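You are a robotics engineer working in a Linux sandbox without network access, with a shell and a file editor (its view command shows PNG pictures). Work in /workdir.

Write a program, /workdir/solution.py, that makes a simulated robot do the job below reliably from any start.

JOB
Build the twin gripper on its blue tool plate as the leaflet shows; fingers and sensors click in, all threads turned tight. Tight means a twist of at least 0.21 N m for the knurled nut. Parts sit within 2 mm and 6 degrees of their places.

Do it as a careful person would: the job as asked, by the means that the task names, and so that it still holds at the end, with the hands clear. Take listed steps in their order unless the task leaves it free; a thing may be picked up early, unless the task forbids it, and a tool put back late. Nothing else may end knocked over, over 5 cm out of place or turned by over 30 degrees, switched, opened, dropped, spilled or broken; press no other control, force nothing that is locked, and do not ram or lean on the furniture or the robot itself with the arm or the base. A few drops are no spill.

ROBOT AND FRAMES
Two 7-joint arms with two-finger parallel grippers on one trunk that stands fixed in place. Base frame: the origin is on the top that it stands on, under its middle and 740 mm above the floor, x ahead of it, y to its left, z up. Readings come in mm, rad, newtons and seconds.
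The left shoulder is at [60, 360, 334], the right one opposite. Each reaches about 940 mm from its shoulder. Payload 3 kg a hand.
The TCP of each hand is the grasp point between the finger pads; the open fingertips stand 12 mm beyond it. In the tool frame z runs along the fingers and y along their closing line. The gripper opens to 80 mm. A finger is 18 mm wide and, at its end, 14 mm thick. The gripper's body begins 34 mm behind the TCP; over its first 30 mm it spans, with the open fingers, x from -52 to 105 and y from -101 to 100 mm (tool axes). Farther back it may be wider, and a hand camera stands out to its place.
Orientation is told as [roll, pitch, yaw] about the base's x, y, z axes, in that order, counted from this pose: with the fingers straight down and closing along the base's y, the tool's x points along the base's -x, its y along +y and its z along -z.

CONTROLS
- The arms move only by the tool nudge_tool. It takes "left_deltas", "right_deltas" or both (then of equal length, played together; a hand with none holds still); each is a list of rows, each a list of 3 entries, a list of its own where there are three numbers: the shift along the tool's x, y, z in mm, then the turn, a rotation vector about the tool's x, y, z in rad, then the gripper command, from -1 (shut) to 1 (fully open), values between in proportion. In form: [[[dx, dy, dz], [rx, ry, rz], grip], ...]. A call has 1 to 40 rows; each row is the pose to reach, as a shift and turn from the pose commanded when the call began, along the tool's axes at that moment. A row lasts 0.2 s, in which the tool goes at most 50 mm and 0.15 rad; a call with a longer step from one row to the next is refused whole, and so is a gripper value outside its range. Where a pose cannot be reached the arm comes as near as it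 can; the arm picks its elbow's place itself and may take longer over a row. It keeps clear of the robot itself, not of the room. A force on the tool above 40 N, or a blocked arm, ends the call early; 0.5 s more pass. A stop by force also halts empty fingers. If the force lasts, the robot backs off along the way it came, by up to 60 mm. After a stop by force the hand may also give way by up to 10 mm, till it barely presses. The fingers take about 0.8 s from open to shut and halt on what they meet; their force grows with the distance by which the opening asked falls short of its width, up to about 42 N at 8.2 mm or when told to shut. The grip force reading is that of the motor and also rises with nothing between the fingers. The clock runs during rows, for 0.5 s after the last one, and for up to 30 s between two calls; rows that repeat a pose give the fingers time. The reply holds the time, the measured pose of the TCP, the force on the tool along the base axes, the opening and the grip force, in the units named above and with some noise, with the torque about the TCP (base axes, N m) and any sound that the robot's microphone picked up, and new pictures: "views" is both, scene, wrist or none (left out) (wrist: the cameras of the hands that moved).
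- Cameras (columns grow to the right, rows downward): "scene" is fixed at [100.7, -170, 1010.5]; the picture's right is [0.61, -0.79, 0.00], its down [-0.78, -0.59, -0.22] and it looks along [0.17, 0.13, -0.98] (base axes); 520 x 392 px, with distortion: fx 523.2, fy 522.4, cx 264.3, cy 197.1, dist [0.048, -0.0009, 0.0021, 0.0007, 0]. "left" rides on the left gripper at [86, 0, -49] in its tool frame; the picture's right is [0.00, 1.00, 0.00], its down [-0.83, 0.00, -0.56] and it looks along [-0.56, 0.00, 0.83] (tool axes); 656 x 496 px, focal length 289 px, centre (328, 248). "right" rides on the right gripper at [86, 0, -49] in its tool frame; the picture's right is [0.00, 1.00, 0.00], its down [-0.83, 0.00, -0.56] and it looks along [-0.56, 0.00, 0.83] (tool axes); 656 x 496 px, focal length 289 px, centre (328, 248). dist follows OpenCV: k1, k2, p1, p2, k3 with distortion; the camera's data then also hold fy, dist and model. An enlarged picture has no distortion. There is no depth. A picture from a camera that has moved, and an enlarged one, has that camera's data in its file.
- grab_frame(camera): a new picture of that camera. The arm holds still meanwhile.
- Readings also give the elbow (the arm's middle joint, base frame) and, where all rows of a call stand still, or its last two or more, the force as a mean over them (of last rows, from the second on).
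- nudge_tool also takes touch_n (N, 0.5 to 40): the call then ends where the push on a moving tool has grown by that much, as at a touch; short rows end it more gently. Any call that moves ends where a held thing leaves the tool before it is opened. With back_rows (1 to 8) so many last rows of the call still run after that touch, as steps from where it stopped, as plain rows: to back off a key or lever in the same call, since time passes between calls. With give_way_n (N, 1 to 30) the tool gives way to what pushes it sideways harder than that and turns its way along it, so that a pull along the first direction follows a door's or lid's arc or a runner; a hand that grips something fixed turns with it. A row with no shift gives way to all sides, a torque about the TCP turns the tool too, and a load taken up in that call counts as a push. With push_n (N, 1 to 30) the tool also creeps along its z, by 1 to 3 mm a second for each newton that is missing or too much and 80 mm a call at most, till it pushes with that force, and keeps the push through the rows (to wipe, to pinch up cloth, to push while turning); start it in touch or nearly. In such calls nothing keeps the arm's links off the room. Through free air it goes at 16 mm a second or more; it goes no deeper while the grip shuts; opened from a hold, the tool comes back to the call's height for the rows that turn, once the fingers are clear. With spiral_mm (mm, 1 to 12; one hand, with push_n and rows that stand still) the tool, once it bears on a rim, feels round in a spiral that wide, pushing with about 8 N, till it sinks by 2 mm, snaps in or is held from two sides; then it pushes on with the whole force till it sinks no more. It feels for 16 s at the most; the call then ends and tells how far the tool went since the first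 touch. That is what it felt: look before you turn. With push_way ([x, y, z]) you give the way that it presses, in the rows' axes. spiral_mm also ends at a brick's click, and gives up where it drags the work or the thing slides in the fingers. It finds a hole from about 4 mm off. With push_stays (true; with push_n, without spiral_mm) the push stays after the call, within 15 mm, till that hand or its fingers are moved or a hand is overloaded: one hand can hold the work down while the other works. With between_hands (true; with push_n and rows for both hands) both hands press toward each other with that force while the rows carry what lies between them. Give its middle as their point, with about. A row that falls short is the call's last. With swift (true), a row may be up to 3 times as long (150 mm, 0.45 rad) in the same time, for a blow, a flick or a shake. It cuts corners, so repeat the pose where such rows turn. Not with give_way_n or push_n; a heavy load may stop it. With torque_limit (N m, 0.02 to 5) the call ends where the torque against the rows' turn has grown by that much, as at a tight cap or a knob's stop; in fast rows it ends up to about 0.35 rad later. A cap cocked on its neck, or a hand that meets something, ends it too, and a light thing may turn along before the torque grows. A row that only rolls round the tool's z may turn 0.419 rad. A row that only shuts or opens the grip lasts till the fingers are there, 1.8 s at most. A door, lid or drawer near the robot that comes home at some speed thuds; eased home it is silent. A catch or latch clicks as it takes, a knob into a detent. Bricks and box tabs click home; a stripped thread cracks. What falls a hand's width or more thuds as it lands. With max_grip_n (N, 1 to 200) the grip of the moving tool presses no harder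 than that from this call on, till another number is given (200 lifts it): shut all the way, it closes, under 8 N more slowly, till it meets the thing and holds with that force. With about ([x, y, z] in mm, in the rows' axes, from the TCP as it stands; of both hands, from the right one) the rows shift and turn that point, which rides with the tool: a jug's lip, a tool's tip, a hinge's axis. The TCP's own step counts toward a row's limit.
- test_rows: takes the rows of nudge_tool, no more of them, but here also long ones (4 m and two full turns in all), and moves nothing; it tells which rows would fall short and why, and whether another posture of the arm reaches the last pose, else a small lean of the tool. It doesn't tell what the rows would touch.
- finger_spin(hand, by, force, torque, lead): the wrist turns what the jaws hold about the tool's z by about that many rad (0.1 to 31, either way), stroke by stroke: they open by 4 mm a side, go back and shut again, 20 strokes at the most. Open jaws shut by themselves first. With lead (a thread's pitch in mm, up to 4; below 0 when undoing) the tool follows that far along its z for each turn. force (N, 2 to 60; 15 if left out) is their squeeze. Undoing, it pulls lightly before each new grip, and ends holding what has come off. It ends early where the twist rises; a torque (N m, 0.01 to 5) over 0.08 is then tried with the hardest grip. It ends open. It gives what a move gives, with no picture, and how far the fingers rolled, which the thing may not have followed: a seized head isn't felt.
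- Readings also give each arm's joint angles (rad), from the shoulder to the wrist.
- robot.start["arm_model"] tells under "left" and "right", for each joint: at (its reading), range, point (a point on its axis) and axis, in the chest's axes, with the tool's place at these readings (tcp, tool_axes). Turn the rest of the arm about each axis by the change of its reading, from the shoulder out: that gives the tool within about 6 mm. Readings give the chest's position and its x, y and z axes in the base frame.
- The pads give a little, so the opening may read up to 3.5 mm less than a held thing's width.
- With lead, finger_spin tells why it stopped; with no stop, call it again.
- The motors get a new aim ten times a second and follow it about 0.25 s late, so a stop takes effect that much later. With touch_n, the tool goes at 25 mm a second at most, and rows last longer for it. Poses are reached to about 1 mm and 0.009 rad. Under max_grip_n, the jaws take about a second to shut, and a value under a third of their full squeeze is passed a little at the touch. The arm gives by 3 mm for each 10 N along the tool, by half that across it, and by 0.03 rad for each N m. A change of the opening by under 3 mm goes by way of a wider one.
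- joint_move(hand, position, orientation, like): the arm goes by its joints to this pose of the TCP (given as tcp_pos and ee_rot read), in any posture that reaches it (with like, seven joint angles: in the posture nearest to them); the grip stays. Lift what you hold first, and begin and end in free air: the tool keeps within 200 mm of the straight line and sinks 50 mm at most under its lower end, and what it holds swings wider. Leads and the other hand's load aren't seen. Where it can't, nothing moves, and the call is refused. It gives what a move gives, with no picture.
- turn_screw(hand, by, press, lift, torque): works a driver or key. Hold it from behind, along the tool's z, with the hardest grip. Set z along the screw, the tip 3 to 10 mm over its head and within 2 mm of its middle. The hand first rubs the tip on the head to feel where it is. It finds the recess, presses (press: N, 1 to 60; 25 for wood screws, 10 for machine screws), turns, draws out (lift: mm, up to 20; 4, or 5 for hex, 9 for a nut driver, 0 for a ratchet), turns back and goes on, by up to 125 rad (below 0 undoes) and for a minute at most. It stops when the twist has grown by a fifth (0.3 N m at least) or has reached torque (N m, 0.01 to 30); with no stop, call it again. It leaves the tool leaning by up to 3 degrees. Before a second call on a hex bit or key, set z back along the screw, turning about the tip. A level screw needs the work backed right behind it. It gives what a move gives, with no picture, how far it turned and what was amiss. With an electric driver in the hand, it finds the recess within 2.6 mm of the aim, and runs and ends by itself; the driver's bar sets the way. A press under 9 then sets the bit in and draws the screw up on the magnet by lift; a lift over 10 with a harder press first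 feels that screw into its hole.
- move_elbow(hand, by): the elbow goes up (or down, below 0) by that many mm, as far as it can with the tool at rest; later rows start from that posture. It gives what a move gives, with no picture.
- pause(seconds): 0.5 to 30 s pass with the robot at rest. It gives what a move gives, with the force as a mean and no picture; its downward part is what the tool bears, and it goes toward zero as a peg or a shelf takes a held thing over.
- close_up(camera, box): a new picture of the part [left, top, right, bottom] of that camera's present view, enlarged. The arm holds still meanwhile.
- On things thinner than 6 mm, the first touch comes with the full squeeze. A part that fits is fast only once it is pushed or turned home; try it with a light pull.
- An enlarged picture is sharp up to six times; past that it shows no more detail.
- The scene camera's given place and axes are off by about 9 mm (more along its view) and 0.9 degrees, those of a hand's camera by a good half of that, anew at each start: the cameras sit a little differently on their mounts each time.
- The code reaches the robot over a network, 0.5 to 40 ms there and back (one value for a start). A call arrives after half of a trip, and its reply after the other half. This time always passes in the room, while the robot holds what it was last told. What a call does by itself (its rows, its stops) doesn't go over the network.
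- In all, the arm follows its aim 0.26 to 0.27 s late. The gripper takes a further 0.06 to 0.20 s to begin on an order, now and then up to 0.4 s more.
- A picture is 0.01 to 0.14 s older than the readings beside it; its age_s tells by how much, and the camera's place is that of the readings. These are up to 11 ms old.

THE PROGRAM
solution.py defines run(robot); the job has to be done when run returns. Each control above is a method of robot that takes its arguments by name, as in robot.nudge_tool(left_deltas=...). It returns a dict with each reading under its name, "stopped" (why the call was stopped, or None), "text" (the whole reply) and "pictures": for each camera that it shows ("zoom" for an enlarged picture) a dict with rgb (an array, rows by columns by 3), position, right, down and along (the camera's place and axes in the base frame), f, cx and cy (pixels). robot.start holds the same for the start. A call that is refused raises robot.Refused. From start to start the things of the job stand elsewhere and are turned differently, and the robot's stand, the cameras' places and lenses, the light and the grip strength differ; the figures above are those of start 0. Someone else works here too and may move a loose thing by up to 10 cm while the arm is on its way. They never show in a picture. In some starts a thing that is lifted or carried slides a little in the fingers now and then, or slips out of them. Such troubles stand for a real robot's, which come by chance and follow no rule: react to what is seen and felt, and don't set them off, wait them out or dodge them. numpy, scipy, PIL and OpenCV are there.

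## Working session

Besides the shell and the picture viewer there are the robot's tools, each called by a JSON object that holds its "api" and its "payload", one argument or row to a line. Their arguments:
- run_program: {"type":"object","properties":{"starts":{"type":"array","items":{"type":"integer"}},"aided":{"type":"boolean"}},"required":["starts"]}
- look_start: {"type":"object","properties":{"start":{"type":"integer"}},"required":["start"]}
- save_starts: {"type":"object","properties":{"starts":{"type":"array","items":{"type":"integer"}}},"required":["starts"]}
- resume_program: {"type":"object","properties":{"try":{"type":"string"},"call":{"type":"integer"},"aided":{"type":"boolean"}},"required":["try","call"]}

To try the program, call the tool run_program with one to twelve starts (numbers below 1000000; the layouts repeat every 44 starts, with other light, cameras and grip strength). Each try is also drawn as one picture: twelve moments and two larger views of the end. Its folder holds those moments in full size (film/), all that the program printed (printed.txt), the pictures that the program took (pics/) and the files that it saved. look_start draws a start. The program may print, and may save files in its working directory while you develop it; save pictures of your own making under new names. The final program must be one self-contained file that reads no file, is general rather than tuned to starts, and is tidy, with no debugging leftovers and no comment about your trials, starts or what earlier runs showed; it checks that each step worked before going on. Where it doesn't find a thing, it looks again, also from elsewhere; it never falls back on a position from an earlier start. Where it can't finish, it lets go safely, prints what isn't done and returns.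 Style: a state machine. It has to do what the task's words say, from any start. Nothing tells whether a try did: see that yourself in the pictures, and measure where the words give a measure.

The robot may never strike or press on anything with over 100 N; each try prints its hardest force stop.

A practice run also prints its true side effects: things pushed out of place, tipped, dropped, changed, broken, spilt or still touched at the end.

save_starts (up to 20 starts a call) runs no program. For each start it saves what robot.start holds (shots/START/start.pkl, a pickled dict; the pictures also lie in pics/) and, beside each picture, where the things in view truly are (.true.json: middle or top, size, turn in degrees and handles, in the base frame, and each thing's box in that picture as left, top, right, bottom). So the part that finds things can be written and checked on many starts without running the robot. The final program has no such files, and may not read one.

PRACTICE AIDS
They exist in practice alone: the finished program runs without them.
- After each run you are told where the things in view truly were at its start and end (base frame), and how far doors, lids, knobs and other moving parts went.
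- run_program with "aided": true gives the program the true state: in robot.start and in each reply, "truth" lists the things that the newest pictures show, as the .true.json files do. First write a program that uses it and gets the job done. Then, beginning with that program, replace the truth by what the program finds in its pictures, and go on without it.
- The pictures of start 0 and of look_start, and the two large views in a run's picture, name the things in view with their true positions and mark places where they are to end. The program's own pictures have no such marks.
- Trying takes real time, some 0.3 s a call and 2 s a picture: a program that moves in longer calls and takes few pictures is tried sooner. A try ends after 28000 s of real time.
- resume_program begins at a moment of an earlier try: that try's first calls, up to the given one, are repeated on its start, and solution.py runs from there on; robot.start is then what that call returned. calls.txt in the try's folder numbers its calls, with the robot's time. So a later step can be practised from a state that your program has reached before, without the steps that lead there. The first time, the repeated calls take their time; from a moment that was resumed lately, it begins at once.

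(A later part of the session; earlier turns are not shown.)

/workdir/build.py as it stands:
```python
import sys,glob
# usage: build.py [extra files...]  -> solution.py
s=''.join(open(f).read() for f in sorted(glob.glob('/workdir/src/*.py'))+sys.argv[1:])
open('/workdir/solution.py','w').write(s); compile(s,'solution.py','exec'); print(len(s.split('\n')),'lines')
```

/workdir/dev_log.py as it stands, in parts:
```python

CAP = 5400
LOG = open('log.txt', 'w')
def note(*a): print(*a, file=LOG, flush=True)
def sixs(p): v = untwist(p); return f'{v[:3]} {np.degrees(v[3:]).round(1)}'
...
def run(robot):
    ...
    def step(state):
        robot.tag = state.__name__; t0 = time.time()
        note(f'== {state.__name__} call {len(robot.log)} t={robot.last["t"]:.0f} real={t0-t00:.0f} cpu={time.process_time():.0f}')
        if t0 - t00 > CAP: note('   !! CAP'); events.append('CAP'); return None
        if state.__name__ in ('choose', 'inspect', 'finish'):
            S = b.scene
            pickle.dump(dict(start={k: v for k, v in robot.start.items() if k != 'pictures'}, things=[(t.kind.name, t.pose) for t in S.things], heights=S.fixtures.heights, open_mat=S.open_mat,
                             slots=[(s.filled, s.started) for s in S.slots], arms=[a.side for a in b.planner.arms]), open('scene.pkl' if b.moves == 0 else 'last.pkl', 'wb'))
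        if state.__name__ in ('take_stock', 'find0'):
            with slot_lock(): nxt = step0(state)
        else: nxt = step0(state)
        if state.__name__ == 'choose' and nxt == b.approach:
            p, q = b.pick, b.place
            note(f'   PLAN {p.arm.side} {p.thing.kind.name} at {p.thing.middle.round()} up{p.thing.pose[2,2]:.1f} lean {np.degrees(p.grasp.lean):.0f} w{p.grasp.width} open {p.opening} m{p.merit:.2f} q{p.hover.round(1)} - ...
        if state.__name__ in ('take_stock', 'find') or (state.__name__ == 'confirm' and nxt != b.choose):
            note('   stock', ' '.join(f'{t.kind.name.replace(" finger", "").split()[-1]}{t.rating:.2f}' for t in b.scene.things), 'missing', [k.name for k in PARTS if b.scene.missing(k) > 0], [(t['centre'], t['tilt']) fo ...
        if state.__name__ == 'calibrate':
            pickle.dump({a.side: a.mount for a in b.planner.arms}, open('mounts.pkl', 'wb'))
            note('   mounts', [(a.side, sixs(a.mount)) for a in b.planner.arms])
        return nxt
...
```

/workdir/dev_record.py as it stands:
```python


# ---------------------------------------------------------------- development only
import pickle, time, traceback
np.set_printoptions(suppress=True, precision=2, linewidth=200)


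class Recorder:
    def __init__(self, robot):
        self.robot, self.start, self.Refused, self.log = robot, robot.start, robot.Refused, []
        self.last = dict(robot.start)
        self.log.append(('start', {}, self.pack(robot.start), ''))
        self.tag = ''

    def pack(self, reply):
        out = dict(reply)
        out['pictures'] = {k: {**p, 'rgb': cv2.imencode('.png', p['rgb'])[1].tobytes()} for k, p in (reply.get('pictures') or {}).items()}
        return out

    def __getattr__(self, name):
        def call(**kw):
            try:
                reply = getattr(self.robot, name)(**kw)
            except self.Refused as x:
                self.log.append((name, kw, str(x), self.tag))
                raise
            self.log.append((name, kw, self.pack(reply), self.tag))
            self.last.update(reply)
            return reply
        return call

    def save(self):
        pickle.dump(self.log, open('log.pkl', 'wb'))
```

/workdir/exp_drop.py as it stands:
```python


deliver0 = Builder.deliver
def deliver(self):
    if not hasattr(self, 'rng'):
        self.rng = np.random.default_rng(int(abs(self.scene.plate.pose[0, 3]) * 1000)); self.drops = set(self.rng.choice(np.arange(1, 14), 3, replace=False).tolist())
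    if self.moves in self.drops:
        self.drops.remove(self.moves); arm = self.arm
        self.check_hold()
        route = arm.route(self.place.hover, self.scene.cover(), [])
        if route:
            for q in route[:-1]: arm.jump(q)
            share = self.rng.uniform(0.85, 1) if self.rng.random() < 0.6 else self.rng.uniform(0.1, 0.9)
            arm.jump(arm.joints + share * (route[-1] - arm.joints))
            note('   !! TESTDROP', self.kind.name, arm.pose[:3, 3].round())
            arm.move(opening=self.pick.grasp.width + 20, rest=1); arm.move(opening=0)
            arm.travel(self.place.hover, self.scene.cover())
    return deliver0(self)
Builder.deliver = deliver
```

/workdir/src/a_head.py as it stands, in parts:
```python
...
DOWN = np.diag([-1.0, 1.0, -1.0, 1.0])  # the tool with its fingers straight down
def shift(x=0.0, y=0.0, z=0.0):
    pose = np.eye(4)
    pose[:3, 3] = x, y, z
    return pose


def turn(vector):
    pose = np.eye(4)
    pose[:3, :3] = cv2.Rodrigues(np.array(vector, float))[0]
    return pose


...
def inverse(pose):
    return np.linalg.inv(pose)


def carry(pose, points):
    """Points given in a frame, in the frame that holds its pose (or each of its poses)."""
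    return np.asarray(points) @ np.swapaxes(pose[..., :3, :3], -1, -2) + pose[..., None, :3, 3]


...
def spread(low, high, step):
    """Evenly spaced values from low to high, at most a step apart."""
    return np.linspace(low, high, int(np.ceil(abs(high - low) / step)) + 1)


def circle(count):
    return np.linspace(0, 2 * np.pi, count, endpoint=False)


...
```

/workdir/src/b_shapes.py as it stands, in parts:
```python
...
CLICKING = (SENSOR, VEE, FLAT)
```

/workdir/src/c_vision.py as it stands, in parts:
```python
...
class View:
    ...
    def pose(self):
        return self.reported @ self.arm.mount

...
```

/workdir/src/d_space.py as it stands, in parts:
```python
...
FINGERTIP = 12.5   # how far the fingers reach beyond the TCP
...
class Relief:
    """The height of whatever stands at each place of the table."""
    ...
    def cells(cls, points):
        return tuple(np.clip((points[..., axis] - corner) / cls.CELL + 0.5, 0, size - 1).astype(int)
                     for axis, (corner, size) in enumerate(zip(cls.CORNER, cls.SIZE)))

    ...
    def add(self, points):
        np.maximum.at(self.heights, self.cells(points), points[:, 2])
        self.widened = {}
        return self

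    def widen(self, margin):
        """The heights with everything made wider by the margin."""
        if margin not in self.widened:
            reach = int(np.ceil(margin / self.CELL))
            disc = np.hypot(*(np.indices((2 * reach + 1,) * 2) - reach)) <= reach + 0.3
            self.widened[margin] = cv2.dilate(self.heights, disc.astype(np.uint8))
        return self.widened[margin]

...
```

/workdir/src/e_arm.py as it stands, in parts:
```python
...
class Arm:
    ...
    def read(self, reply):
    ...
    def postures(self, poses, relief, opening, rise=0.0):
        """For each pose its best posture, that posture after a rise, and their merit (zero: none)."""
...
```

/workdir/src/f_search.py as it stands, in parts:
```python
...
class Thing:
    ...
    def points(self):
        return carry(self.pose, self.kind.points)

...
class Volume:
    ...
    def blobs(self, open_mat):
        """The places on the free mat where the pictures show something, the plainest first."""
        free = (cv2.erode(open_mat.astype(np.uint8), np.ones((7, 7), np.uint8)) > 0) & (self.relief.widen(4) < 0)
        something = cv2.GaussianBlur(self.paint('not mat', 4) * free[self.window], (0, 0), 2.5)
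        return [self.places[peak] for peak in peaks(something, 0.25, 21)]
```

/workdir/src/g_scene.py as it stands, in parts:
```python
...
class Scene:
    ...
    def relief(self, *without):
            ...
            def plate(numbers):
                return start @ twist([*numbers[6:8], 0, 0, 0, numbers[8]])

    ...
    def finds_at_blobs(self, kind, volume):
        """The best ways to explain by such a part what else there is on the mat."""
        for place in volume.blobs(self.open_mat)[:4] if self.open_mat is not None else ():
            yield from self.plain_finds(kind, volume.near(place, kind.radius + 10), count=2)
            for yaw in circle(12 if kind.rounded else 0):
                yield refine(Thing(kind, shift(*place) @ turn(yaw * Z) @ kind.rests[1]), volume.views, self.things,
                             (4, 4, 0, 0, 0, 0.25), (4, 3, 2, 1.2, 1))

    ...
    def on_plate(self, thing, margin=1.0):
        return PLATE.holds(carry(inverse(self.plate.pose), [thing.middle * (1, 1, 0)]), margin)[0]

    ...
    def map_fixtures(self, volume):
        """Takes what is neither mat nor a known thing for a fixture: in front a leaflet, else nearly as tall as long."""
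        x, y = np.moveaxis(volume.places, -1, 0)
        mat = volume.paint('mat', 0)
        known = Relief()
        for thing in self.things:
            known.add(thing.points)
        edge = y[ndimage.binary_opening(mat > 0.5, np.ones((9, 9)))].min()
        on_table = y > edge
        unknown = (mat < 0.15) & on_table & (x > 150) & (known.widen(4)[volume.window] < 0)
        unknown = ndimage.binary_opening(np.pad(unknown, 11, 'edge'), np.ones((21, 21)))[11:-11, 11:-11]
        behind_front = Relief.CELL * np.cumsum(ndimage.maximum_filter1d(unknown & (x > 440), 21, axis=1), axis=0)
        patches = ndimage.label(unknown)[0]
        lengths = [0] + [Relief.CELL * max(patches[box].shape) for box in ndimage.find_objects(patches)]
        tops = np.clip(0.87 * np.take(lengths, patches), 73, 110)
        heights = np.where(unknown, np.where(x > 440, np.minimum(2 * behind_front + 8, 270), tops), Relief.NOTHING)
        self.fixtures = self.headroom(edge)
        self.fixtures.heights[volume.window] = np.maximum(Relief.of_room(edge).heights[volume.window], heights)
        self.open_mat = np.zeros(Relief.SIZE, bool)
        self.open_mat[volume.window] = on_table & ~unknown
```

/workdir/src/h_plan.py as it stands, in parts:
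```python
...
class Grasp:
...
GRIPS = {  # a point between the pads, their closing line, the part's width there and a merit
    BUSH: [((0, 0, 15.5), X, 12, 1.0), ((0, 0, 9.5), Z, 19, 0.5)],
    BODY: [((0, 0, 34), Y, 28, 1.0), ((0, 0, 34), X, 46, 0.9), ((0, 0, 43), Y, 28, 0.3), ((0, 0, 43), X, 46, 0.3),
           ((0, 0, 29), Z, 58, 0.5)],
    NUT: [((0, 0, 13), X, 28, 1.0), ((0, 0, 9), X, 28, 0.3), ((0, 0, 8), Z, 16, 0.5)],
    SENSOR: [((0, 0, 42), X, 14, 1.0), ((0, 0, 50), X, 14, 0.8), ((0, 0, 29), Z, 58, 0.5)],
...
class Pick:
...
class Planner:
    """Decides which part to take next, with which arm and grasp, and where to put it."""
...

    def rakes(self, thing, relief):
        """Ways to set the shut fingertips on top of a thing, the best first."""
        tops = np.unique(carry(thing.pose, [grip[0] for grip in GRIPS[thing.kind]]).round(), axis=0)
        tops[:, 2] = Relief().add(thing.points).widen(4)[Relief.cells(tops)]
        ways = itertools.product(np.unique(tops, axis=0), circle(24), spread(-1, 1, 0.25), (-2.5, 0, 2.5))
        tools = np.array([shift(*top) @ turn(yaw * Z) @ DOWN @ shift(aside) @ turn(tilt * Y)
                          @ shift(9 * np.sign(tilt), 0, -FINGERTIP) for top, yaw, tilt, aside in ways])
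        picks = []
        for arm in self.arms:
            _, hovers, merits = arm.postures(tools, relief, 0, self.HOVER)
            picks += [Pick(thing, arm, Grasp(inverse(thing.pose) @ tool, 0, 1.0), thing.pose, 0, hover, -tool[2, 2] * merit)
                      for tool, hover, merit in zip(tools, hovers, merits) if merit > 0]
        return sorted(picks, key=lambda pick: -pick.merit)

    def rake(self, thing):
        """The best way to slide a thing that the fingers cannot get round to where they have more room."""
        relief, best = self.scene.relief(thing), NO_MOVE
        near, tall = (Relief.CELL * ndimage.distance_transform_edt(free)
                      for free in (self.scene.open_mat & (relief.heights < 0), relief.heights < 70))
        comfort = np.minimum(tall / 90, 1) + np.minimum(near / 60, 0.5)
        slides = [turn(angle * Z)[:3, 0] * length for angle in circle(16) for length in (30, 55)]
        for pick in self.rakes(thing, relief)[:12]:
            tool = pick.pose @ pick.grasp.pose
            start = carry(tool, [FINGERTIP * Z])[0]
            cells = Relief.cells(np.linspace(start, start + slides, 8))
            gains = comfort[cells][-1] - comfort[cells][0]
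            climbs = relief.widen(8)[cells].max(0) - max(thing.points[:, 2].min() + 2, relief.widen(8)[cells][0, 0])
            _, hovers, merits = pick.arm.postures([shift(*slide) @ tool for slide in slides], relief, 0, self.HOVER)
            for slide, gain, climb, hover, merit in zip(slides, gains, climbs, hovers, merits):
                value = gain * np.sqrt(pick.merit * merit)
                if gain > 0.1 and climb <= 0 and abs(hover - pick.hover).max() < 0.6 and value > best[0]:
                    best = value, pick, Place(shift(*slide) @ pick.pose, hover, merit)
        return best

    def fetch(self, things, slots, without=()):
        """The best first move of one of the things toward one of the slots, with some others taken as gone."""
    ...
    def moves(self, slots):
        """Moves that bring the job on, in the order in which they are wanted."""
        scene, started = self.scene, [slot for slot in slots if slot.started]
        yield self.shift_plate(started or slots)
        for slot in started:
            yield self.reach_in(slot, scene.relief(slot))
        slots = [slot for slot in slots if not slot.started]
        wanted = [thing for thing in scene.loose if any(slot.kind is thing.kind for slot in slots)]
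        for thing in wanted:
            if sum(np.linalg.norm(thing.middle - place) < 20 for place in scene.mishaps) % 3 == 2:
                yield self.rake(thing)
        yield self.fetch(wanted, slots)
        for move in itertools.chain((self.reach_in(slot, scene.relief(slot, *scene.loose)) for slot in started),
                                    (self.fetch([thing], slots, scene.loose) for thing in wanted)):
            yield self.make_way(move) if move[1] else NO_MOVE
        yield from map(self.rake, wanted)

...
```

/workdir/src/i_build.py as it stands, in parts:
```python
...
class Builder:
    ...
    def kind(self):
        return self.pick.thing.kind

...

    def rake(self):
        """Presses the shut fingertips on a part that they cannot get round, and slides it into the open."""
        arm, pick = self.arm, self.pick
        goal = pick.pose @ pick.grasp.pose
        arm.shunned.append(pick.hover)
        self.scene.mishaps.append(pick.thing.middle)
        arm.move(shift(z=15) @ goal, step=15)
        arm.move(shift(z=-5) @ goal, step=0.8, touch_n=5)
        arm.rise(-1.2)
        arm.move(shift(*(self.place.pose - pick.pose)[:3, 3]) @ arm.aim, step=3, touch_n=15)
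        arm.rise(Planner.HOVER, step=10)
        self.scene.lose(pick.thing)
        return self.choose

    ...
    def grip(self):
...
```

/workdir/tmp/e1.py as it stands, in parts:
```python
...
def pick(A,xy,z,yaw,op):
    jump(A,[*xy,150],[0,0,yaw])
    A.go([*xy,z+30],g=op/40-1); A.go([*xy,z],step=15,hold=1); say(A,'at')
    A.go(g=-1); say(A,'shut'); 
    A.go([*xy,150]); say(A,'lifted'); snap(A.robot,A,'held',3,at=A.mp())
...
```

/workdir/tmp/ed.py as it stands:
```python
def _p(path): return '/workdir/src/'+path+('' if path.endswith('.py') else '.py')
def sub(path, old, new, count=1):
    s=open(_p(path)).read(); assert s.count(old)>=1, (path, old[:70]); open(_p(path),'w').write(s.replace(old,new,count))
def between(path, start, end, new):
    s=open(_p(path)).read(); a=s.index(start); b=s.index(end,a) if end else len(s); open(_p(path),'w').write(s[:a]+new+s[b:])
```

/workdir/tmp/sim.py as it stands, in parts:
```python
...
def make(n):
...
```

```bash
cd /workdir/tmp; python - <<'E'
from ed import *
sub('g_scene',"volume.blobs(self.open_mat)[:4]","volume.blobs(self.open_mat)[:5]")
sub('g_scene',"""        behind_front = Relief.CELL""","""        unknown |= np.cumsum(unknown & (x > 440), axis=0) > 10
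        behind_front = Relief.CELL""")
sub('h_plan',"""        for thing in wanted:
            if sum(np.linalg.norm(thing.middle - place) < 20 for place in scene.mishaps) % 3 == 2:
                yield self.rake(thing)
""","""        for thing in wanted:
            if sum(np.linalg.norm(thing.middle - place) < 20 for place in scene.mishaps) % 3 == 2:
                yield self.rake(thing)
            if scene.on_plate(thing):  # more parts round it would wall it in
                yield self.fetch([thing], slots)
                yield self.rake(thing)
""")
between('h_plan','    def rakes(','    def rake(','''    def rakes(self, thing, relief, leans):
        """Ways to set the shut fingertips on top of a thing, with the hand leaning sideways as given; the best first."""
        tops = np.unique(carry(thing.pose, [grip[0] for grip in GRIPS[thing.kind]] + [14 * Z] * (thing.kind in CLICKING)).round(), axis=0)
        tops[:, 2] = Relief().add(thing.points).widen(4)[Relief.cells(tops)]
        ways = itertools.product(np.unique(tops, axis=0), circle(24), spread(-1, 1, 0.25), leans, (-2.5, 0, 2.5))
        tools = np.array([shift(*top) @ turn(yaw * Z) @ DOWN @ shift(aside) @ turn(tilt * Y) @ turn(lean * X)
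                          @ shift(9 * np.sign(tilt), -8 * np.sign(lean), -FINGERTIP) for top, yaw, tilt, lean, aside in ways])
        picks = []
        for arm in self.arms:
            _, hovers, merits = arm.postures(tools, relief, 0, self.HOVER)
            picks += [Pick(thing, arm, Grasp(inverse(thing.pose) @ tool, 0, 1.0), thing.pose, 0, hover, -tool[2, 2] * merit)
                      for tool, hover, merit in zip(tools, hovers, merits) if merit > 0]
        return sorted(picks, key=lambda pick: -pick.merit)

''')
E
cat > t73.py <<'E'
from data import *
from sim import make
arms,S=make('/workdir/runs/031_start186/last.pkl'); P=Planner(S,arms)
t=S.loose[0]; rel=S.relief(t)
for leans in ((0,),(-0.25,0.25),(-0.5,0.5)):
    t0=time.time(); R=P.rakes(t,rel,leans); print(leans,len(R),[(round(float(p.merit),2),(inverse(S.plate.pose)@p.pose@p.grasp.pose)[:3,2:].T.round(1).tolist()) for p in R[:2]],time.time()-t0)
E
timeout 300 python t73.py
```

```text
(0,) 100 [(0.43, [[0.2, 0.0, -1.0], [13.2, -13.6, 44.8]]), (0.42, [[0.2, 0.0, -1.0], [10.8, -14.1, 44.8]])] 0.6443047523498535
(-0.25, 0.25) 144 [(0.61, [[0.0, 0.2, -1.0], [5.6, -9.9, 44.5]]), (0.61, [[-0.0, 0.2, -1.0], [4.4, -10.6, 44.5]])] 1.15700364112854
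(-0.5, 0.5) 275 [(0.56, [[0.0, 0.5, -0.9], [7.8, -13.7, 45.2]]), (0.56, [[0.0, 0.5, -0.9], [5.3, -13.5, 45.2]])] 1.218700885772705
```

```bash
cd /workdir/tmp; python - <<'E'
from ed import *
sub('h_plan',"""        tops = np.unique(carry(thing.pose, [grip[0] for grip in GRIPS[thing.kind]] + [14 * Z] * (thing.kind in CLICKING)).round(), axis=0)
""","""        tops = carry(thing.pose, np.outer((0.27, 0.5, 0.75), thing.kind.points[:, 2].max() * Z)).round()
""")
sub('h_plan',"""        for pick in self.rakes(thing, relief)[:12]:
""","""        for pick in self.rakes(thing, relief, (0,))[:12] + self.rakes(thing, relief, (-0.35, 0.35))[:8]:
""")
sub('h_plan',"""                value = gain * np.sqrt(pick.merit * merit)
""","""                value = gain * np.sqrt(pick.merit * merit) * (1 - abs(tool[2, 1]))
""")
E
timeout 300 python sim.py /workdir/runs/031_start186/last.pkl | cut -c1-300; (timeout 550 python sim.py 13 1 2 34 36 43 > o1.txt 2>&1 &); timeout 400 python sim.py /workdir/runs/031_start189/last.pkl | cut -c1-300; cat o1.txt | cut -c1-420
```

```text
lvee>setL138:33/84|21 4.7
lvee>setL150:3/72|12 14.5
rvee>standL75:9/41|222 7.3
lvee:91/32|121 1.0
/workdir/runs/031_start186/last.pkl 28s/14s/2s lvee>setL138:33/84|21 lvee>setL150:3/72|12 rvee>standL75:9/41|222 lvee:91/32|121
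lbod>setL60:16/78|22 23.8
rbod>set:99/100|221 4.3
lbod:98/28|322 2.1
lnut:98/33s60|11 2.2
lnut>set:88/100|12 17.7
rnut:100/5s60|221 18.5
lsen:100/63|11 4.4
lsenL45:18/32|12 16.1
lvee:69/84|11 2.8
rflaL45:36/63|211 3.0
lvee>standL37:25/93|132 6.3
lvee:49/40|22 1.6
rfla>standL37:36/100|211 3.2
lfla:84/13|121 0.9
/workdir/runs/031_start189/last.pkl 132s/23s/7s lbod>setL60:16/78|22 DRAG[34. 21.] rbod>set:99/100|221 lbod:98/28|322 lnut:98/33s60|11 lnut>set:88/100|12 rnut:100/5s60|221 DRAG[ 0. -0.] lsen:100/63|11 lsenL45:18/32|12 lvee:69/84|11 rflaL45:36/63|211 lvee>standL37:25/93|132 lvee:49/40|22 rfla>standL3
```

```bash
cd /workdir; python - <<'E'
s=open('dev_log.py').read()
s=s.replace("CAP = 5400","CAP = 3000")
s=s.replace("""        if state.__name__ in ('choose', 'inspect', 'finish'):""","""        if state.__name__ in ('choose', 'inspect', 'finish', 'find'):""")
s=s.replace("""            pickle.dump(dict(start=""","""            d = (dict(start=""").replace("""arms=[a.side for a in b.planner.arms]), open('scene.pkl' if b.moves == 0 else 'last.pkl', 'wb'))""","""arms=[a.side for a in b.planner.arms], dragged=S.dragged))
            pickle.dump(d, open('scene.pkl' if b.moves == 0 else 'last.pkl', 'wb'))
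            HIST.append((len(robot.log), state.__name__, d['things'], d['slots'])); pickle.dump(HIST, open('hist.pkl', 'wb'))""")
s=s.replace("def note(*a)","HIST = []\ndef note(*a)")
open('dev_log.py','w').write(s)
s=open('exp_drop.py').read()
s=s.replace("14), 3, replace","14), 2, replace").replace("self.rng.random() < 0.6","self.rng.random() < 0.3")
open('exp_drop.py','w').write(s)
E
python build.py dev_record.py dev_log.py exp_drop.py; python -c "import solution" ; rm -f log.txt; sleep 200; cat tmp/o1.txt | cut -c1-420
```

```text
2545 lines
13 196s/110s/7s lbus:67/42|21 rbus>setL15:82/100|322 lbusL15:37/43|221 lbod:97/50|11 DRAG[40.  1.] lbod:48/57|12 lnut:98/36s60|11 rnut:80/7s60|221 DRAG[-6. 20.] lsen:100/63|11 lsenL45:14/32|12 lvee:69/100|11 rflaL45:36/63|211 rfla>standL37:35/100|11 lfla:87/18|121 lvee>standL37:26/95|12 lvee:49/32|22
1 75s/34s/5s lbus:69/42|21 lbusL15:23/43|12 lbod:97/84|11 DRAG[39.  9.] lbodL30:67/83|11 lnut:99/36s60|11 lnut:63/29s60|12 lsen:100/63|21 lsen:28/63|22 rfla:79/91|211 lvee:71/75|221 lflaL30:50/32|11 lvee>setL96:81/100|11 lvee>setL90:33/100|11 rvee>standL68:10/100|222 lvee:91/32|121
2 21s/3s/5s lbus:70/42|21 rbus:61/42|221 rbod:87/96|11 rbod:56/32|12 rnut:100/34s60|11 DRAG[-12.  19.] lnut>setL23:26/100|11 rnut:100/28s60|231 lsen:83/63|322 lsen:51/63|12 lfla:79/100|11 lvee:81/91|12 lvee:70/32|11 rfla>standL45:36/100|211 lfla:91/45|121
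34 44s/21s/4s rbus:70/40|21 lbusL15:31/43|221 lbod:88/96|11 DRAG[40. -3.] lbod:87/75|12 rnut:72/36s60|321 lnut:62/23s45|222 lsen:100/63|21 lsenL30:61/63|12 rvee:99/91|211 lfla:68/40|121 lfla:61/32|11 lvee:85/11|12
```

{"api": "run_program", "payload": {
  "starts": [239,240,242,243,245,247,248,249,250,251,252,253],
  "aided": true
}}

```text
start 239: the program ran to its end; ended at 1337 s after 652 calls; force stops 1, the hardest at 40 N; side effects: none; picture: runs/032_start239/film.png
truly, at the start (base frame, mm): tool plate middle [363.0, -502.0, 14.0], turned 87.0 degrees; centring bush middle [229.0, -322.0, 10.0], turned 100.0 degrees; gripper body middle [450.0, -81.0, 29.0], turned 121.0 degrees; centring bush middle [378.0, -202.0, 10.0], turned 99.0 degrees; gripper body middle [398.0, -284.0, 29.0], turned 21.0 degrees; knurled nut middle [431.0, -368.0, 8.0], turned -43.0 degrees; vee finger middle [100.0, -680.0, 27.0], turned 58.0 degrees; flat finger middle [173.0, -485.0, 27.0], turned 21.0 degrees; sleeve sensor middle [455.0, -528.0, 29.0], turned 3.0 degrees; knurled nut middle [319.0, -249.0, 8.0], turned 170.0 degrees; vee finger middle [206.0, -529.0, 27.0], turned -78.0 degrees; flat finger middle [266.0, -318.0, 27.0], turned 103.0 degrees; sleeve sensor middle [254.0, -448.0, 29.0], turned 140.0 degrees; leaflet middle [624.0, 230.0, 133.0], turned -90.0 degrees; leaflet middle [619.0, -489.0, 133.0], turned -89.0 degrees; copper sleeve middle [337.0, -15.0, 39.0], turned 90.0 degrees
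truly, at the end (base frame, mm): tool plate middle [393.0, -507.0, 14.0], turned 84.0 degrees; centring bush middle [386.0, -454.0, 13.0], turned -36.0 degrees; gripper body middle [403.0, -561.0, 41.0], turned 84.0 degrees; gripper body middle [412.0, -457.0, 41.0], turned 85.0 degrees; knurled nut middle [430.0, -563.0, 28.0], turned -117.0 degrees; vee finger middle [374.0, -570.0, 88.0], turned 84.0 degrees; flat finger middle [377.0, -546.0, 88.0], turned 84.0 degrees; sleeve sensor middle [341.0, -555.0, 33.0], turned -156.0 degrees; knurled nut middle [440.0, -460.0, 28.0], turned -109.0 degrees; vee finger middle [384.0, -467.0, 88.0], turned 84.0 degrees; flat finger middle [387.0, -442.0, 88.0], turned 85.0 degrees; sleeve sensor middle [351.0, -451.0, 33.0], turned 165.0 degrees; leaflet middle [619.0, -489.0, 133.0], turned -89.0 degrees
filled 12 moves 27 troubles 5 real=1896 cpu=335

start 240: the program ran to its end; ended at 1320 s after 595 calls; force stops 0; side effects: tg vee0 on the floor; picture: runs/032_start240/film.png
truly, at the start (base frame, mm): tool plate middle [291.0, -106.0, 14.0], turned -96.0 degrees; centring bush middle [276.0, 64.0, 10.0], turned 13.0 degrees; gripper body middle [114.0, 73.0, 29.0], turned 139.0 degrees; centring bush middle [234.0, 44.0, 10.0], turned -90.0 degrees; gripper body middle [429.0, 53.0, 29.0], turned -30.0 degrees; knurled nut middle [248.0, 179.0, 8.0], turned 69.0 degrees; vee finger middle [335.0, -419.0, 27.0], turned -71.0 degrees; flat finger middle [180.0, -105.0, 27.0], turned 97.0 degrees; sleeve sensor middle [226.0, -282.0, 29.0], turned 77.0 degrees; knurled nut middle [129.0, -45.0, 8.0], turned -133.0 degrees; vee finger middle [171.0, -313.0, 27.0], turned -169.0 degrees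; flat finger middle [380.0, -401.0, 27.0], turned 103.0 degrees; sleeve sensor middle [415.0, -86.0, 29.0], turned -56.0 degrees; leaflet middle [594.0, -145.0, 133.0], turned -87.0 degrees
truly, at the end (base frame, mm): tool plate middle [291.0, -108.0, 14.0], turned -97.0 degrees; gripper body middle [269.0, -158.0, 41.0], turned -97.0 degrees; gripper body middle [282.0, -54.0, 41.0], turned -97.0 degrees; knurled nut middle [256.0, -51.0, 28.0], turned 67.0 degrees; vee finger middle [529.0, -723.0, -732.0], turned -143.0 degrees; flat finger middle [307.0, -70.0, 88.0], turned -97.0 degrees; sleeve sensor middle [331.0, -165.0, 33.0], turned 24.0 degrees; knurled nut middle [242.0, -154.0, 28.0], turned 58.0 degrees; vee finger middle [171.0, -313.0, 27.0], turned -169.0 degrees; flat finger middle [380.0, -401.0, 27.0], turned 103.0 degrees; sleeve sensor middle [344.0, -62.0, 33.0], turned 87.0 degrees; guide bridge middle [440.0, 630.0, 19.0], turned -90.0 degrees; leaflet middle [623.0, 630.0, 133.0], turned -90.0 degrees; aluminium sleeve middle [337.0, 425.0, 39.0], turned 90.0 degrees; copper sleeve middle [293.0, 425.0, 39.0], turned 90.0 degrees; copper sleeve middle [337.0, 385.0, 39.0], turned 90.0 degrees
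filled 9 moves 12 troubles 3 real=1575 cpu=381

start 242: the program ran to its end; ended at 1206 s after 615 calls; force stops 0; side effects: none; picture: runs/032_start242/film.png
truly, at the start (base frame, mm): tool plate middle [313.0, 81.0, 14.0], turned 85.0 degrees; gripper body middle [486.0, 187.0, 29.0], turned 82.0 degrees; gripper body middle [93.0, 214.0, 29.0], turned -39.0 degrees; knurled nut middle [416.0, -132.0, 8.0], turned -46.0 degrees; vee finger middle [264.0, -40.0, 27.0], turned -48.0 degrees; flat finger middle [311.0, -110.0, 27.0], turned 29.0 degrees; sleeve sensor middle [411.0, -328.0, 29.0], turned -21.0 degrees; knurled nut middle [422.0, -46.0, 8.0], turned -79.0 degrees; vee finger middle [371.0, -193.0, 27.0], turned -82.0 degrees; flat finger middle [312.0, -55.0, 27.0], turned -36.0 degrees; sleeve sensor middle [121.0, -177.0, 29.0], turned -16.0 degrees; leaflet middle [608.0, -91.0, 133.0], turned -91.0 degrees
truly, at the end (base frame, mm): tool plate middle [312.0, 93.0, 14.0], turned 82.0 degrees; gripper body middle [335.0, 143.0, 41.0], turned 82.0 degrees; gripper body middle [320.0, 40.0, 41.0], turned 82.0 degrees; knurled nut middle [346.0, 35.0, 28.0], turned -141.0 degrees; vee finger middle [306.0, 134.0, 88.0], turned 81.0 degrees; flat finger middle [295.0, 56.0, 88.0], turned 82.0 degrees; sleeve sensor middle [258.0, 48.0, 33.0], turned 75.0 degrees; knurled nut middle [361.0, 138.0, 28.0], turned 73.0 degrees; vee finger middle [291.0, 32.0, 88.0], turned 83.0 degrees; flat finger middle [310.0, 159.0, 88.0], turned 82.0 degrees; sleeve sensor middle [273.0, 151.0, 33.0], turned 66.0 degrees; guide bridge middle [440.0, 630.0, 19.0], turned -90.0 degrees; leaflet middle [624.0, 630.0, 133.0],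 turned -90.0 degrees; aluminium sleeve middle [337.0, 425.0, 39.0], turned 90.0 degrees; copper sleeve middle [293.0, 425.0, 39.0], turned 90.0 degrees; copper sleeve middle [337.0, 385.0, 39.0], turned 90.0 degrees
filled 12 moves 20 troubles 2 real=1325 cpu=175

start 243: the program ran to its end; ended at 1079 s after 552 calls; force stops 1, the hardest at 40 N; side effects: none; picture: runs/032_start243/film.png
truly, at the start (base frame, mm): tool plate middle [305.0, -113.0, 14.0], turned 82.0 degrees; centring bush middle [155.0, -131.0, 10.0], turned 171.0 degrees; gripper body middle [149.0, -47.0, 29.0], turned 20.0 degrees; centring bush middle [409.0, 156.0, 10.0], turned 47.0 degrees; gripper body middle [301.0, 175.0, 29.0], turned 93.0 degrees; knurled nut middle [266.0, 63.0, 8.0], turned -73.0 degrees; vee finger middle [452.0, -249.0, 27.0], turned 98.0 degrees; flat finger middle [201.0, -420.0, 27.0], turned -57.0 degrees; sleeve sensor middle [386.0, -274.0, 29.0], turned -60.0 degrees; knurled nut middle [425.0, -62.0, 8.0], turned 114.0 degrees; vee finger middle [426.0, -360.0, 27.0], turned -127.0 degrees; flat finger middle [471.0, -70.0, 27.0], turned 123.0 degrees; sleeve sensor middle [477.0, -381.0, 29.0], turned 180.0 degrees; leaflet middle [605.0, -140.0, 133.0], turned -88.0 degrees; copper sleeve middle [337.0, 335.0, 39.0], turned 90.0 degrees
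truly, at the end (base frame, mm): tool plate middle [307.0, -119.0, 14.0], turned 79.0 degrees; gripper body middle [312.0, -173.0, 41.0], turned 79.0 degrees; gripper body middle [331.0, -70.0, 41.0], turned 79.0 degrees; knurled nut middle [358.0, -76.0, 28.0], turned 144.0 degrees; vee finger middle [303.0, -78.0, 88.0], turned 79.0 degrees; flat finger middle [307.0, -53.0, 88.0], turned 80.0 degrees; sleeve sensor middle [251.0, -161.0, 33.0], turned 34.0 degrees; knurled nut middle [338.0, -178.0, 28.0], turned 75.0 degrees; vee finger middle [283.0, -180.0, 88.0], turned 79.0 degrees; flat finger middle [288.0, -156.0, 88.0], turned 79.0 degrees; sleeve sensor middle [270.0, -59.0, 33.0], turned 169.0 degrees; aluminium sleeve middle [337.0, 375.0, 39.0], turned 90.0 degrees; copper sleeve middle [293.0, 375.0, 39.0], turned 90.0 degrees
filled 12 moves 20 troubles 3 real=1218 cpu=137

start 245: the program ran to its end; ended at 1143 s after 591 calls; force stops 0; side effects: none; picture: runs/032_start245/film.png
truly, at the start (base frame, mm): tool plate middle [361.0, -40.0, 14.0], turned 180.0 degrees; centring bush middle [307.0, 74.0, 10.0], turned 166.0 degrees; gripper body middle [143.0, -84.0, 29.0], turned -121.0 degrees; centring bush middle [423.0, -229.0, 10.0], turned 10.0 degrees; gripper body middle [183.0, 44.0, 29.0], turned -83.0 degrees; knurled nut middle [250.0, 128.0, 8.0], turned 32.0 degrees; vee finger middle [164.0, -226.0, 27.0], turned 7.0 degrees; flat finger middle [160.0, -444.0, 27.0], turned -106.0 degrees; sleeve sensor middle [232.0, -483.0, 29.0], turned -170.0 degrees; knurled nut middle [303.0, -262.0, 8.0], turned -97.0 degrees; vee finger middle [230.0, -178.0, 27.0], turned -32.0 degrees; flat finger middle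 [349.0, -241.0, 27.0], turned -161.0 degrees; sleeve sensor middle [444.0, -183.0, 29.0], turned -118.0 degrees; leaflet middle [603.0, -139.0, 133.0], turned -87.0 degrees
truly, at the end (base frame, mm): tool plate middle [353.0, -45.0, 14.0], turned -179.0 degrees; gripper body middle [404.0, -29.0, 41.0], turned -179.0 degrees; gripper body middle [301.0, -30.0, 41.0], turned -179.0 degrees; knurled nut middle [404.0, -2.0, 28.0], turned -54.0 degrees; vee finger middle [314.0, -57.0, 88.0], turned -179.0 degrees; flat finger middle [392.0, -56.0, 88.0], turned -179.0 degrees; sleeve sensor middle [302.0, -93.0, 33.0], turned 131.0 degrees; knurled nut middle [300.0, -4.0, 28.0], turned -129.0 degrees; vee finger middle [417.0, -56.0, 88.0], turned -179.0 degrees; flat finger middle [289.0, -58.0, 88.0], turned -179.0 degrees; sleeve sensor middle [406.0, -91.0, 33.0], turned -58.0 degrees; leaflet middle [623.0, 530.0, 133.0], turned -90.0 degrees
filled 12 moves 20 troubles 2 real=1214 cpu=154

start 247: the program ran to its end; ended at 1257 s after 561 calls; force stops 0; side effects: none; picture: runs/032_start247/film.png
truly, at the start (base frame, mm): tool plate middle [192.0, -75.0, 14.0], turned -1.0 degrees; centring bush middle [273.0, 226.0, 10.0], turned 6.0 degrees; gripper body middle [185.0, 61.0, 29.0], turned 35.0 degrees; centring bush middle [295.0, 122.0, 10.0], turned 59.0 degrees; gripper body middle [338.0, 292.0, 29.0], turned -113.0 degrees; knurled nut middle [326.0, -1.0, 8.0], turned -169.0 degrees; vee finger middle [413.0, -124.0, 27.0], turned 90.0 degrees; flat finger middle [337.0, -178.0, 27.0], turned -119.0 degrees; sleeve sensor middle [422.0, -80.0, 29.0], turned 39.0 degrees; knurled nut middle [352.0, 85.0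, 8.0], turned 80.0 degrees; vee finger middle [373.0, -107.0, 27.0], turned 121.0 degrees; flat finger middle [458.0, -119.0, 27.0], turned 157.0 degrees; sleeve sensor middle [131.0, -193.0, 29.0], turned 32.0 degrees; leaflet middle [601.0, -12.0, 133.0], turned -94.0 degrees; copper sleeve middle [337.0, 385.0, 39.0], turned 90.0 degrees
truly, at the end (base frame, mm): tool plate middle [197.0, -71.0, 14.0], turned -22.0 degrees; gripper body middle [143.0, -66.0, 41.0], turned -22.0 degrees; gripper body middle [239.0, -105.0, 41.0], turned -22.0 degrees; knurled nut middle [133.0, -90.0, 28.0], turned -31.0 degrees; vee finger middle [142.0, -36.0, 88.0], turned -22.0 degrees; flat finger middle [261.0, -84.0, 88.0], turned -23.0 degrees; sleeve sensor middle [263.0, -47.0, 33.0], turned 62.0 degrees; knurled nut middle [229.0, -130.0, 28.0], turned -4.0 degrees; vee finger middle [238.0, -75.0, 88.0], turned -22.0 degrees; flat finger middle [165.0, -45.0, 88.0], turned -22.0 degrees; sleeve sensor middle [167.0, -8.0, 33.0], turned 40.0 degrees; guide bridge middle [440.0, 630.0, 19.0], turned -90.0 degrees; leaflet middle [623.0, 630.0, 133.0], turned -90.0 degrees; aluminium sleeve middle [337.0, 425.0, 39.0], turned 90.0 degrees; copper sleeve middle [293.0, 425.0, 39.0], turned 90.0 degrees; copper sleeve middle [337.0, 385.0, 39.0], turned 90.0 degrees
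filled 12 moves 21 troubles 2 real=2198 cpu=490

start 248: the program ran to its end; ended at 1048 s after 529 calls; force stops 0; side effects: none; picture: runs/032_start248/film.png
truly, at the start (base frame, mm): tool plate middle [325.0, -92.0, 14.0], turned -84.0 degrees; centring bush middle [239.0, 107.0, 10.0], turned -157.0 degrees; gripper body middle [328.0, 186.0, 29.0], turned -84.0 degrees; centring bush middle [158.0, 38.0, 10.0], turned -39.0 degrees; gripper body middle [103.0, -94.0, 29.0], turned -124.0 degrees; knurled nut middle [297.0, 90.0, 8.0], turned -84.0 degrees; vee finger middle [185.0, -64.0, 27.0], turned -75.0 degrees; flat finger middle [420.0, -294.0, 27.0], turned 123.0 degrees; sleeve sensor middle [220.0, -103.0, 29.0], turned 129.0 degrees; knurled nut middle [444.0, -163.0, 8.0], turned -24.0 degrees; vee finger middle [428.0, 47.0, 27.0], turned -174.0 degrees; flat finger middle [398.0, -242.0, 27.0], turned -14.0 degrees; sleeve sensor middle [291.0, -311.0, 29.0], turned 162.0 degrees; leaflet middle [590.0, -86.0, 133.0], turned -89.0 degrees
truly, at the end (base frame, mm): tool plate middle [323.0, -98.0, 14.0], turned -82.0 degrees; gripper body middle [301.0, -49.0, 41.0], turned -82.0 degrees; gripper body middle [315.0, -152.0, 41.0], turned -82.0 degrees; knurled nut middle [274.0, -52.0, 28.0], turned 121.0 degrees; vee finger middle [340.0, -136.0, 88.0], turned -82.0 degrees; flat finger middle [329.0, -58.0, 88.0], turned -83.0 degrees; sleeve sensor middle [376.0, -143.0, 33.0], turned 48.0 degrees; knurled nut middle [288.0, -155.0, 28.0], turned 66.0 degrees; vee finger middle [326.0, -33.0, 88.0], turned -82.0 degrees; flat finger middle [343.0, -161.0, 88.0], turned -82.0 degrees; sleeve sensor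 middle [362.0, -40.0, 33.0], turned 109.0 degrees; guide bridge middle [440.0, 630.0, 19.0], turned -90.0 degrees; leaflet middle [623.0, 630.0, 133.0], turned -90.0 degrees; aluminium sleeve middle [337.0, 425.0, 39.0], turned 90.0 degrees; copper sleeve middle [293.0, 425.0, 39.0], turned 90.0 degrees; copper sleeve middle [337.0, 385.0, 39.0], turned 90.0 degrees
filled 12 moves 20 troubles 5 real=1261 cpu=155

start 249: the program ran to its end; ended at 978 s after 516 calls; force stops 0; side effects: none; picture: runs/032_start249/film.png
truly, at the start (base frame, mm): tool plate middle [253.0, -4.0, 14.0], turned -175.0 degrees; gripper body middle [155.0, 170.0, 29.0], turned -60.0 degrees; gripper body middle [451.0, -90.0, 29.0], turned -7.0 degrees; knurled nut middle [296.0, 134.0, 8.0], turned -38.0 degrees; vee finger middle [377.0, -195.0, 27.0], turned 155.0 degrees; flat finger middle [392.0, -112.0, 27.0], turned 38.0 degrees; sleeve sensor middle [457.0, -205.0, 29.0], turned -124.0 degrees; knurled nut middle [452.0, 27.0, 8.0], turned 138.0 degrees; vee finger middle [328.0, -141.0, 27.0], turned -91.0 degrees; flat finger middle [469.0, -327.0, 27.0], turned -69.0 degrees; sleeve sensor middle [271.0, -147.0, 29.0], turned -102.0 degrees; leaflet middle [624.0, -60.0, 133.0], turned -90.0 degrees
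truly, at the end (base frame, mm): tool plate middle [244.0, -6.0, 14.0], turned -177.0 degrees; gripper body middle [191.0, 6.0, 41.0], turned -177.0 degrees; gripper body middle [294.0, 12.0, 41.0], turned -177.0 degrees; knurled nut middle [189.0, 33.0, 28.0], turned -101.0 degrees; vee finger middle [308.0, -14.0, 88.0], turned -177.0 degrees; flat finger middle [180.0, -22.0, 88.0], turned -177.0 degrees; sleeve sensor middle [298.0, -50.0, 33.0], turned -61.0 degrees; knurled nut middle [293.0, 39.0, 28.0], turned 9.0 degrees; vee finger middle [205.0, -21.0, 88.0], turned -177.0 degrees; flat finger middle [284.0, -16.0, 88.0], turned -177.0 degrees; sleeve sensor middle [194.0, -56.0, 33.0], turned 141.0 degrees; guide bridge middle [440.0, 630.0, 19.0], turned -90.0 degrees; leaflet middle [624.0, 630.0, 133.0], turned -90.0 degrees; aluminium sleeve middle [337.0, 425.0, 39.0], turned 90.0 degrees; copper sleeve middle [293.0, 425.0, 39.0], turned 90.0 degrees; copper sleeve middle [337.0, 385.0, 39.0], turned 90.0 degrees
filled 12 moves 17 troubles 2 real=1127 cpu=89

start 250: the program ran to its end; ended at 1657 s after 746 calls; force stops 0; side effects: none; picture: runs/032_start250/film.png
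truly, at the start (base frame, mm): tool plate middle [211.0, -41.0, 14.0], turned 123.0 degrees; centring bush middle [281.0, 177.0, 10.0], turned -153.0 degrees; gripper body middle [218.0, 163.0, 29.0], turned -5.0 degrees; centring bush middle [346.0, -14.0, 10.0], turned -170.0 degrees; gripper body middle [403.0, 36.0, 29.0], turned -12.0 degrees; knurled nut middle [376.0, -78.0, 8.0], turned 9.0 degrees; vee finger middle [82.0, -231.0, 27.0], turned 6.0 degrees; flat finger middle [124.0, -225.0, 27.0], turned -139.0 degrees; sleeve sensor middle [156.0, -265.0, 8.0], turned 135.0 degrees; knurled nut middle [398.0, -178.0, 8.0], turned -135.0 degrees; vee finger middle [346.0, -214.0, 27.0], turned -167.0 degrees; flat finger middle [184.0, -361.0, 8.0], turned 88.0 degrees; sleeve sensor middle [381.0, -128.0, 29.0], turned -24.0 degrees; leaflet middle [574.0, -60.0, 133.0], turned -90.0 degrees
truly, at the end (base frame, mm): tool plate middle [201.0, -33.0, 14.0], turned 121.0 degrees; gripper body middle [187.0, 19.0, 41.0], turned 121.0 degrees; gripper body middle [241.0, -70.0, 41.0], turned 122.0 degrees; knurled nut middle [264.0, -56.0, 28.0], turned -63.0 degrees; vee finger middle [170.0, -5.0, 88.0], turned 121.0 degrees; flat finger middle [157.0, 16.0, 88.0], turned 121.0 degrees; sleeve sensor middle [188.0, -102.0, 33.0], turned -27.0 degrees; knurled nut middle [210.0, 33.0, 28.0], turned 63.0 degrees; vee finger middle [225.0, -95.0, 88.0], turned 122.0 degrees; flat finger middle [212.0, -73.0, 88.0], turned 121.0 degrees; sleeve sensor middle [134.0, -14.0, 33.0], turned -52.0 degrees; leaflet middle [573.0, 630.0, 133.0], turned -90.0 degrees; aluminium sleeve middle [287.0, 425.0, 39.0], turned 90.0 degrees; copper sleeve middle [243.0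, 425.0, 39.0], turned 90.0 degrees; copper sleeve middle [287.0, 385.0, 39.0], turned 90.0 degrees
filled 12 moves 27 troubles 2 real=2203 cpu=438

start 251: the program ran to its end; ended at 1352 s after 726 calls; force stops 0; side effects: none; picture: runs/032_start251/film.png
truly, at the start (base frame, mm): tool plate middle [240.0, -37.0, 14.0], turned 9.0 degrees; centring bush middle [411.0, -15.0, 10.0], turned 114.0 degrees; gripper body middle [408.0, -103.0, 29.0], turned -26.0 degrees; centring bush middle [161.0, 248.0, 10.0], turned 88.0 degrees; gripper body middle [184.0, 116.0, 29.0], turned 95.0 degrees; knurled nut middle [418.0, 86.0, 8.0], turned -84.0 degrees; vee finger middle [396.0, 31.0, 27.0], turned 53.0 degrees; flat finger middle [233.0, -170.0, 27.0], turned 105.0 degrees; sleeve sensor middle [469.0, -197.0, 29.0], turned 32.0 degrees; knurled nut middle [323.0, 202.0, 8.0], turned 152.0 degrees; vee finger middle [479.0, -125.0, 27.0], turned -130.0 degrees; flat finger middle [386.0, -292.0, 27.0], turned 2.0 degrees; sleeve sensor middle [149.0, -209.0, 29.0], turned -179.0 degrees; leaflet middle [624.0, -60.0, 133.0], turned -90.0 degrees; copper sleeve middle [337.0, 385.0, 39.0], turned 90.0 degrees; aluminium sleeve middle [337.0, 425.0, 39.0], turned 90.0 degrees
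truly, at the end (base frame, mm): tool plate middle [241.0, -32.0, 14.0], turned 7.0 degrees; gripper body middle [295.0, -40.0, 41.0], turned 7.0 degrees; gripper body middle [192.0, -52.0, 41.0], turned 7.0 degrees; knurled nut middle [195.0, -80.0, 28.0], turned 76.0 degrees; vee finger middle [279.0, -15.0, 88.0], turned 8.0 degrees; flat finger middle [201.0, -24.0, 88.0], turned 7.0 degrees; sleeve sensor middle [287.0, 21.0, 33.0], turned -21.0 degrees; knurled nut middle [298.0, -67.0, 28.0], turned 83.0 degrees; vee finger middle [176.0, -27.0, 88.0], turned 7.0 degrees; flat finger middle [304.0, -12.0, 88.0], turned 7.0 degrees; sleeve sensor middle [184.0, 9.0, 33.0], turned -128.0 degrees; guide bridge middle [440.0, 630.0, 19.0], turned -90.0 degrees; leaflet middle [623.0, 630.0, 133.0], turned -90.0 degrees; aluminium sleeve middle [337.0, 425.0, 39.0], turned 90.0 degrees; copper sleeve middle [293.0, 425.0, 39.0], turned 90.0 degrees; copper sleeve middle [337.0, 385.0, 39.0], turned 90.0 degrees
filled 12 moves 25 troubles 5 real=1762 cpu=198

start 252: the program ran to its end; ended at 1359 s after 665 calls; force stops 0; side effects: none; picture: runs/032_start252/film.png
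truly, at the start (base frame, mm): tool plate middle [254.0, -137.0, 14.0], turned 167.0 degrees; centring bush middle [370.0, 201.0, 10.0], turned -69.0 degrees; centring bush middle [263.0, 75.0, 10.0], turned 76.0 degrees; gripper body middle [397.0, 107.0, 29.0], turned -80.0 degrees; knurled nut middle [334.0, 265.0, 8.0], turned 45.0 degrees; vee finger middle [298.0, 51.0, 27.0], turned -108.0 degrees; flat finger middle [393.0, -277.0, 27.0], turned -119.0 degrees; sleeve sensor middle [421.0, -161.0, 29.0], turned 54.0 degrees; knurled nut middle [247.0, 16.0, 8.0], turned -28.0 degrees; vee finger middle [425.0, -116.0, 27.0], turned 77.0 degrees; flat finger middle [457.0, -248.0, 27.0], turned -3.0 degrees; sleeve sensor middle [218.0, -441.0, 29.0], turned -64.0 degrees; leaflet middle [589.0, -52.0, 133.0], turned -91.0 degrees
truly, at the end (base frame, mm): tool plate middle [236.0, -141.0, 14.0], turned 170.0 degrees; gripper body middle [187.0, -118.0, 41.0], turned 170.0 degrees; gripper body middle [290.0, -135.0, 41.0], turned 170.0 degrees; knurled nut middle [192.0, -91.0, 28.0], turned 82.0 degrees; vee finger middle [298.0, -163.0, 88.0], turned 169.0 degrees; flat finger middle [170.0, -142.0, 88.0], turned 171.0 degrees; sleeve sensor middle [177.0, -179.0, 33.0], turned 149.0 degrees; knurled nut middle [294.0, -109.0, 28.0], turned -67.0 degrees; vee finger middle [195.0, -147.0, 88.0], turned 171.0 degrees; flat finger middle [273.0, -159.0, 88.0], turned 170.0 degrees; sleeve sensor middle [280.0, -196.0, 33.0], turned -164.0 degrees; guide bridge middle [440.0, 580.0, 19.0], turned -90.0 degrees; leaflet middle [623.0, 580.0, 133.0], turned -90.0 degrees; aluminium sleeve middle [337.0, 375.0, 39.0], turned 90.0 degrees
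filled 12 moves 21 troubles 3 real=2041 cpu=350

start 253: the program ran to its end; ended at 940 s after 505 calls; force stops 0; side effects: none; picture: runs/032_start253/film.png
truly, at the start (base frame, mm): tool plate middle [340.0, -99.0, 14.0], turned 154.0 degrees; centring bush middle [463.0, 169.0, 10.0], turned 166.0 degrees; gripper body middle [289.0, 106.0, 29.0], turned -109.0 degrees; centring bush middle [486.0, -101.0, 10.0], turned -102.0 degrees; gripper body middle [380.0, 216.0, 29.0], turned 124.0 degrees; knurled nut middle [421.0, 38.0, 8.0], turned 71.0 degrees; vee finger middle [279.0, 28.0, 27.0], turned 58.0 degrees; flat finger middle [174.0, -182.0, 27.0], turned 12.0 degrees; sleeve sensor middle [517.0, -327.0, 29.0], turned -142.0 degrees; vee finger middle [347.0, -405.0, 27.0], turned 66.0 degrees; flat finger middle [425.0, -228.0, 27.0], turned 13.0 degrees; sleeve sensor middle [481.0, -180.0, 29.0], turned -133.0 degrees; leaflet middle [616.0, -63.0, 133.0], turned -88.0 degrees; copper sleeve middle [337.0, 385.0, 39.0], turned 90.0 degrees
truly, at the end (base frame, mm): tool plate middle [330.0, -103.0, 14.0], turned 155.0 degrees; gripper body middle [289.0, -67.0, 41.0], turned 155.0 degrees; gripper body middle [383.0, -111.0, 41.0], turned 155.0 degrees; knurled nut middle [301.0, -42.0, 28.0], turned 50.0 degrees; vee finger middle [289.0, -96.0, 88.0], turned 155.0 degrees; flat finger middle [267.0, -86.0, 88.0], turned 155.0 degrees; sleeve sensor middle [357.0, -167.0, 33.0], turned -174.0 degrees; knurled nut middle [395.0, -87.0, 28.0], turned 75.0 degrees; vee finger middle [383.0, -141.0, 88.0], turned 154.0 degrees; flat finger middle [361.0, -130.0, 88.0], turned 156.0 degrees; sleeve sensor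 middle [263.0, -123.0, 33.0], turned -84.0 degrees; guide bridge middle [440.0, 630.0, 19.0], turned -90.0 degrees; leaflet middle [624.0, 630.0, 133.0], turned -90.0 degrees; aluminium sleeve middle [337.0, 425.0, 39.0], turned 90.0 degrees; copper sleeve middle [293.0, 425.0, 39.0], turned 90.0 degrees; copper sleeve middle [337.0, 385.0, 39.0], turned 90.0 degrees
filled 12 moves 16 troubles 3 real=1029 cpu=91
```

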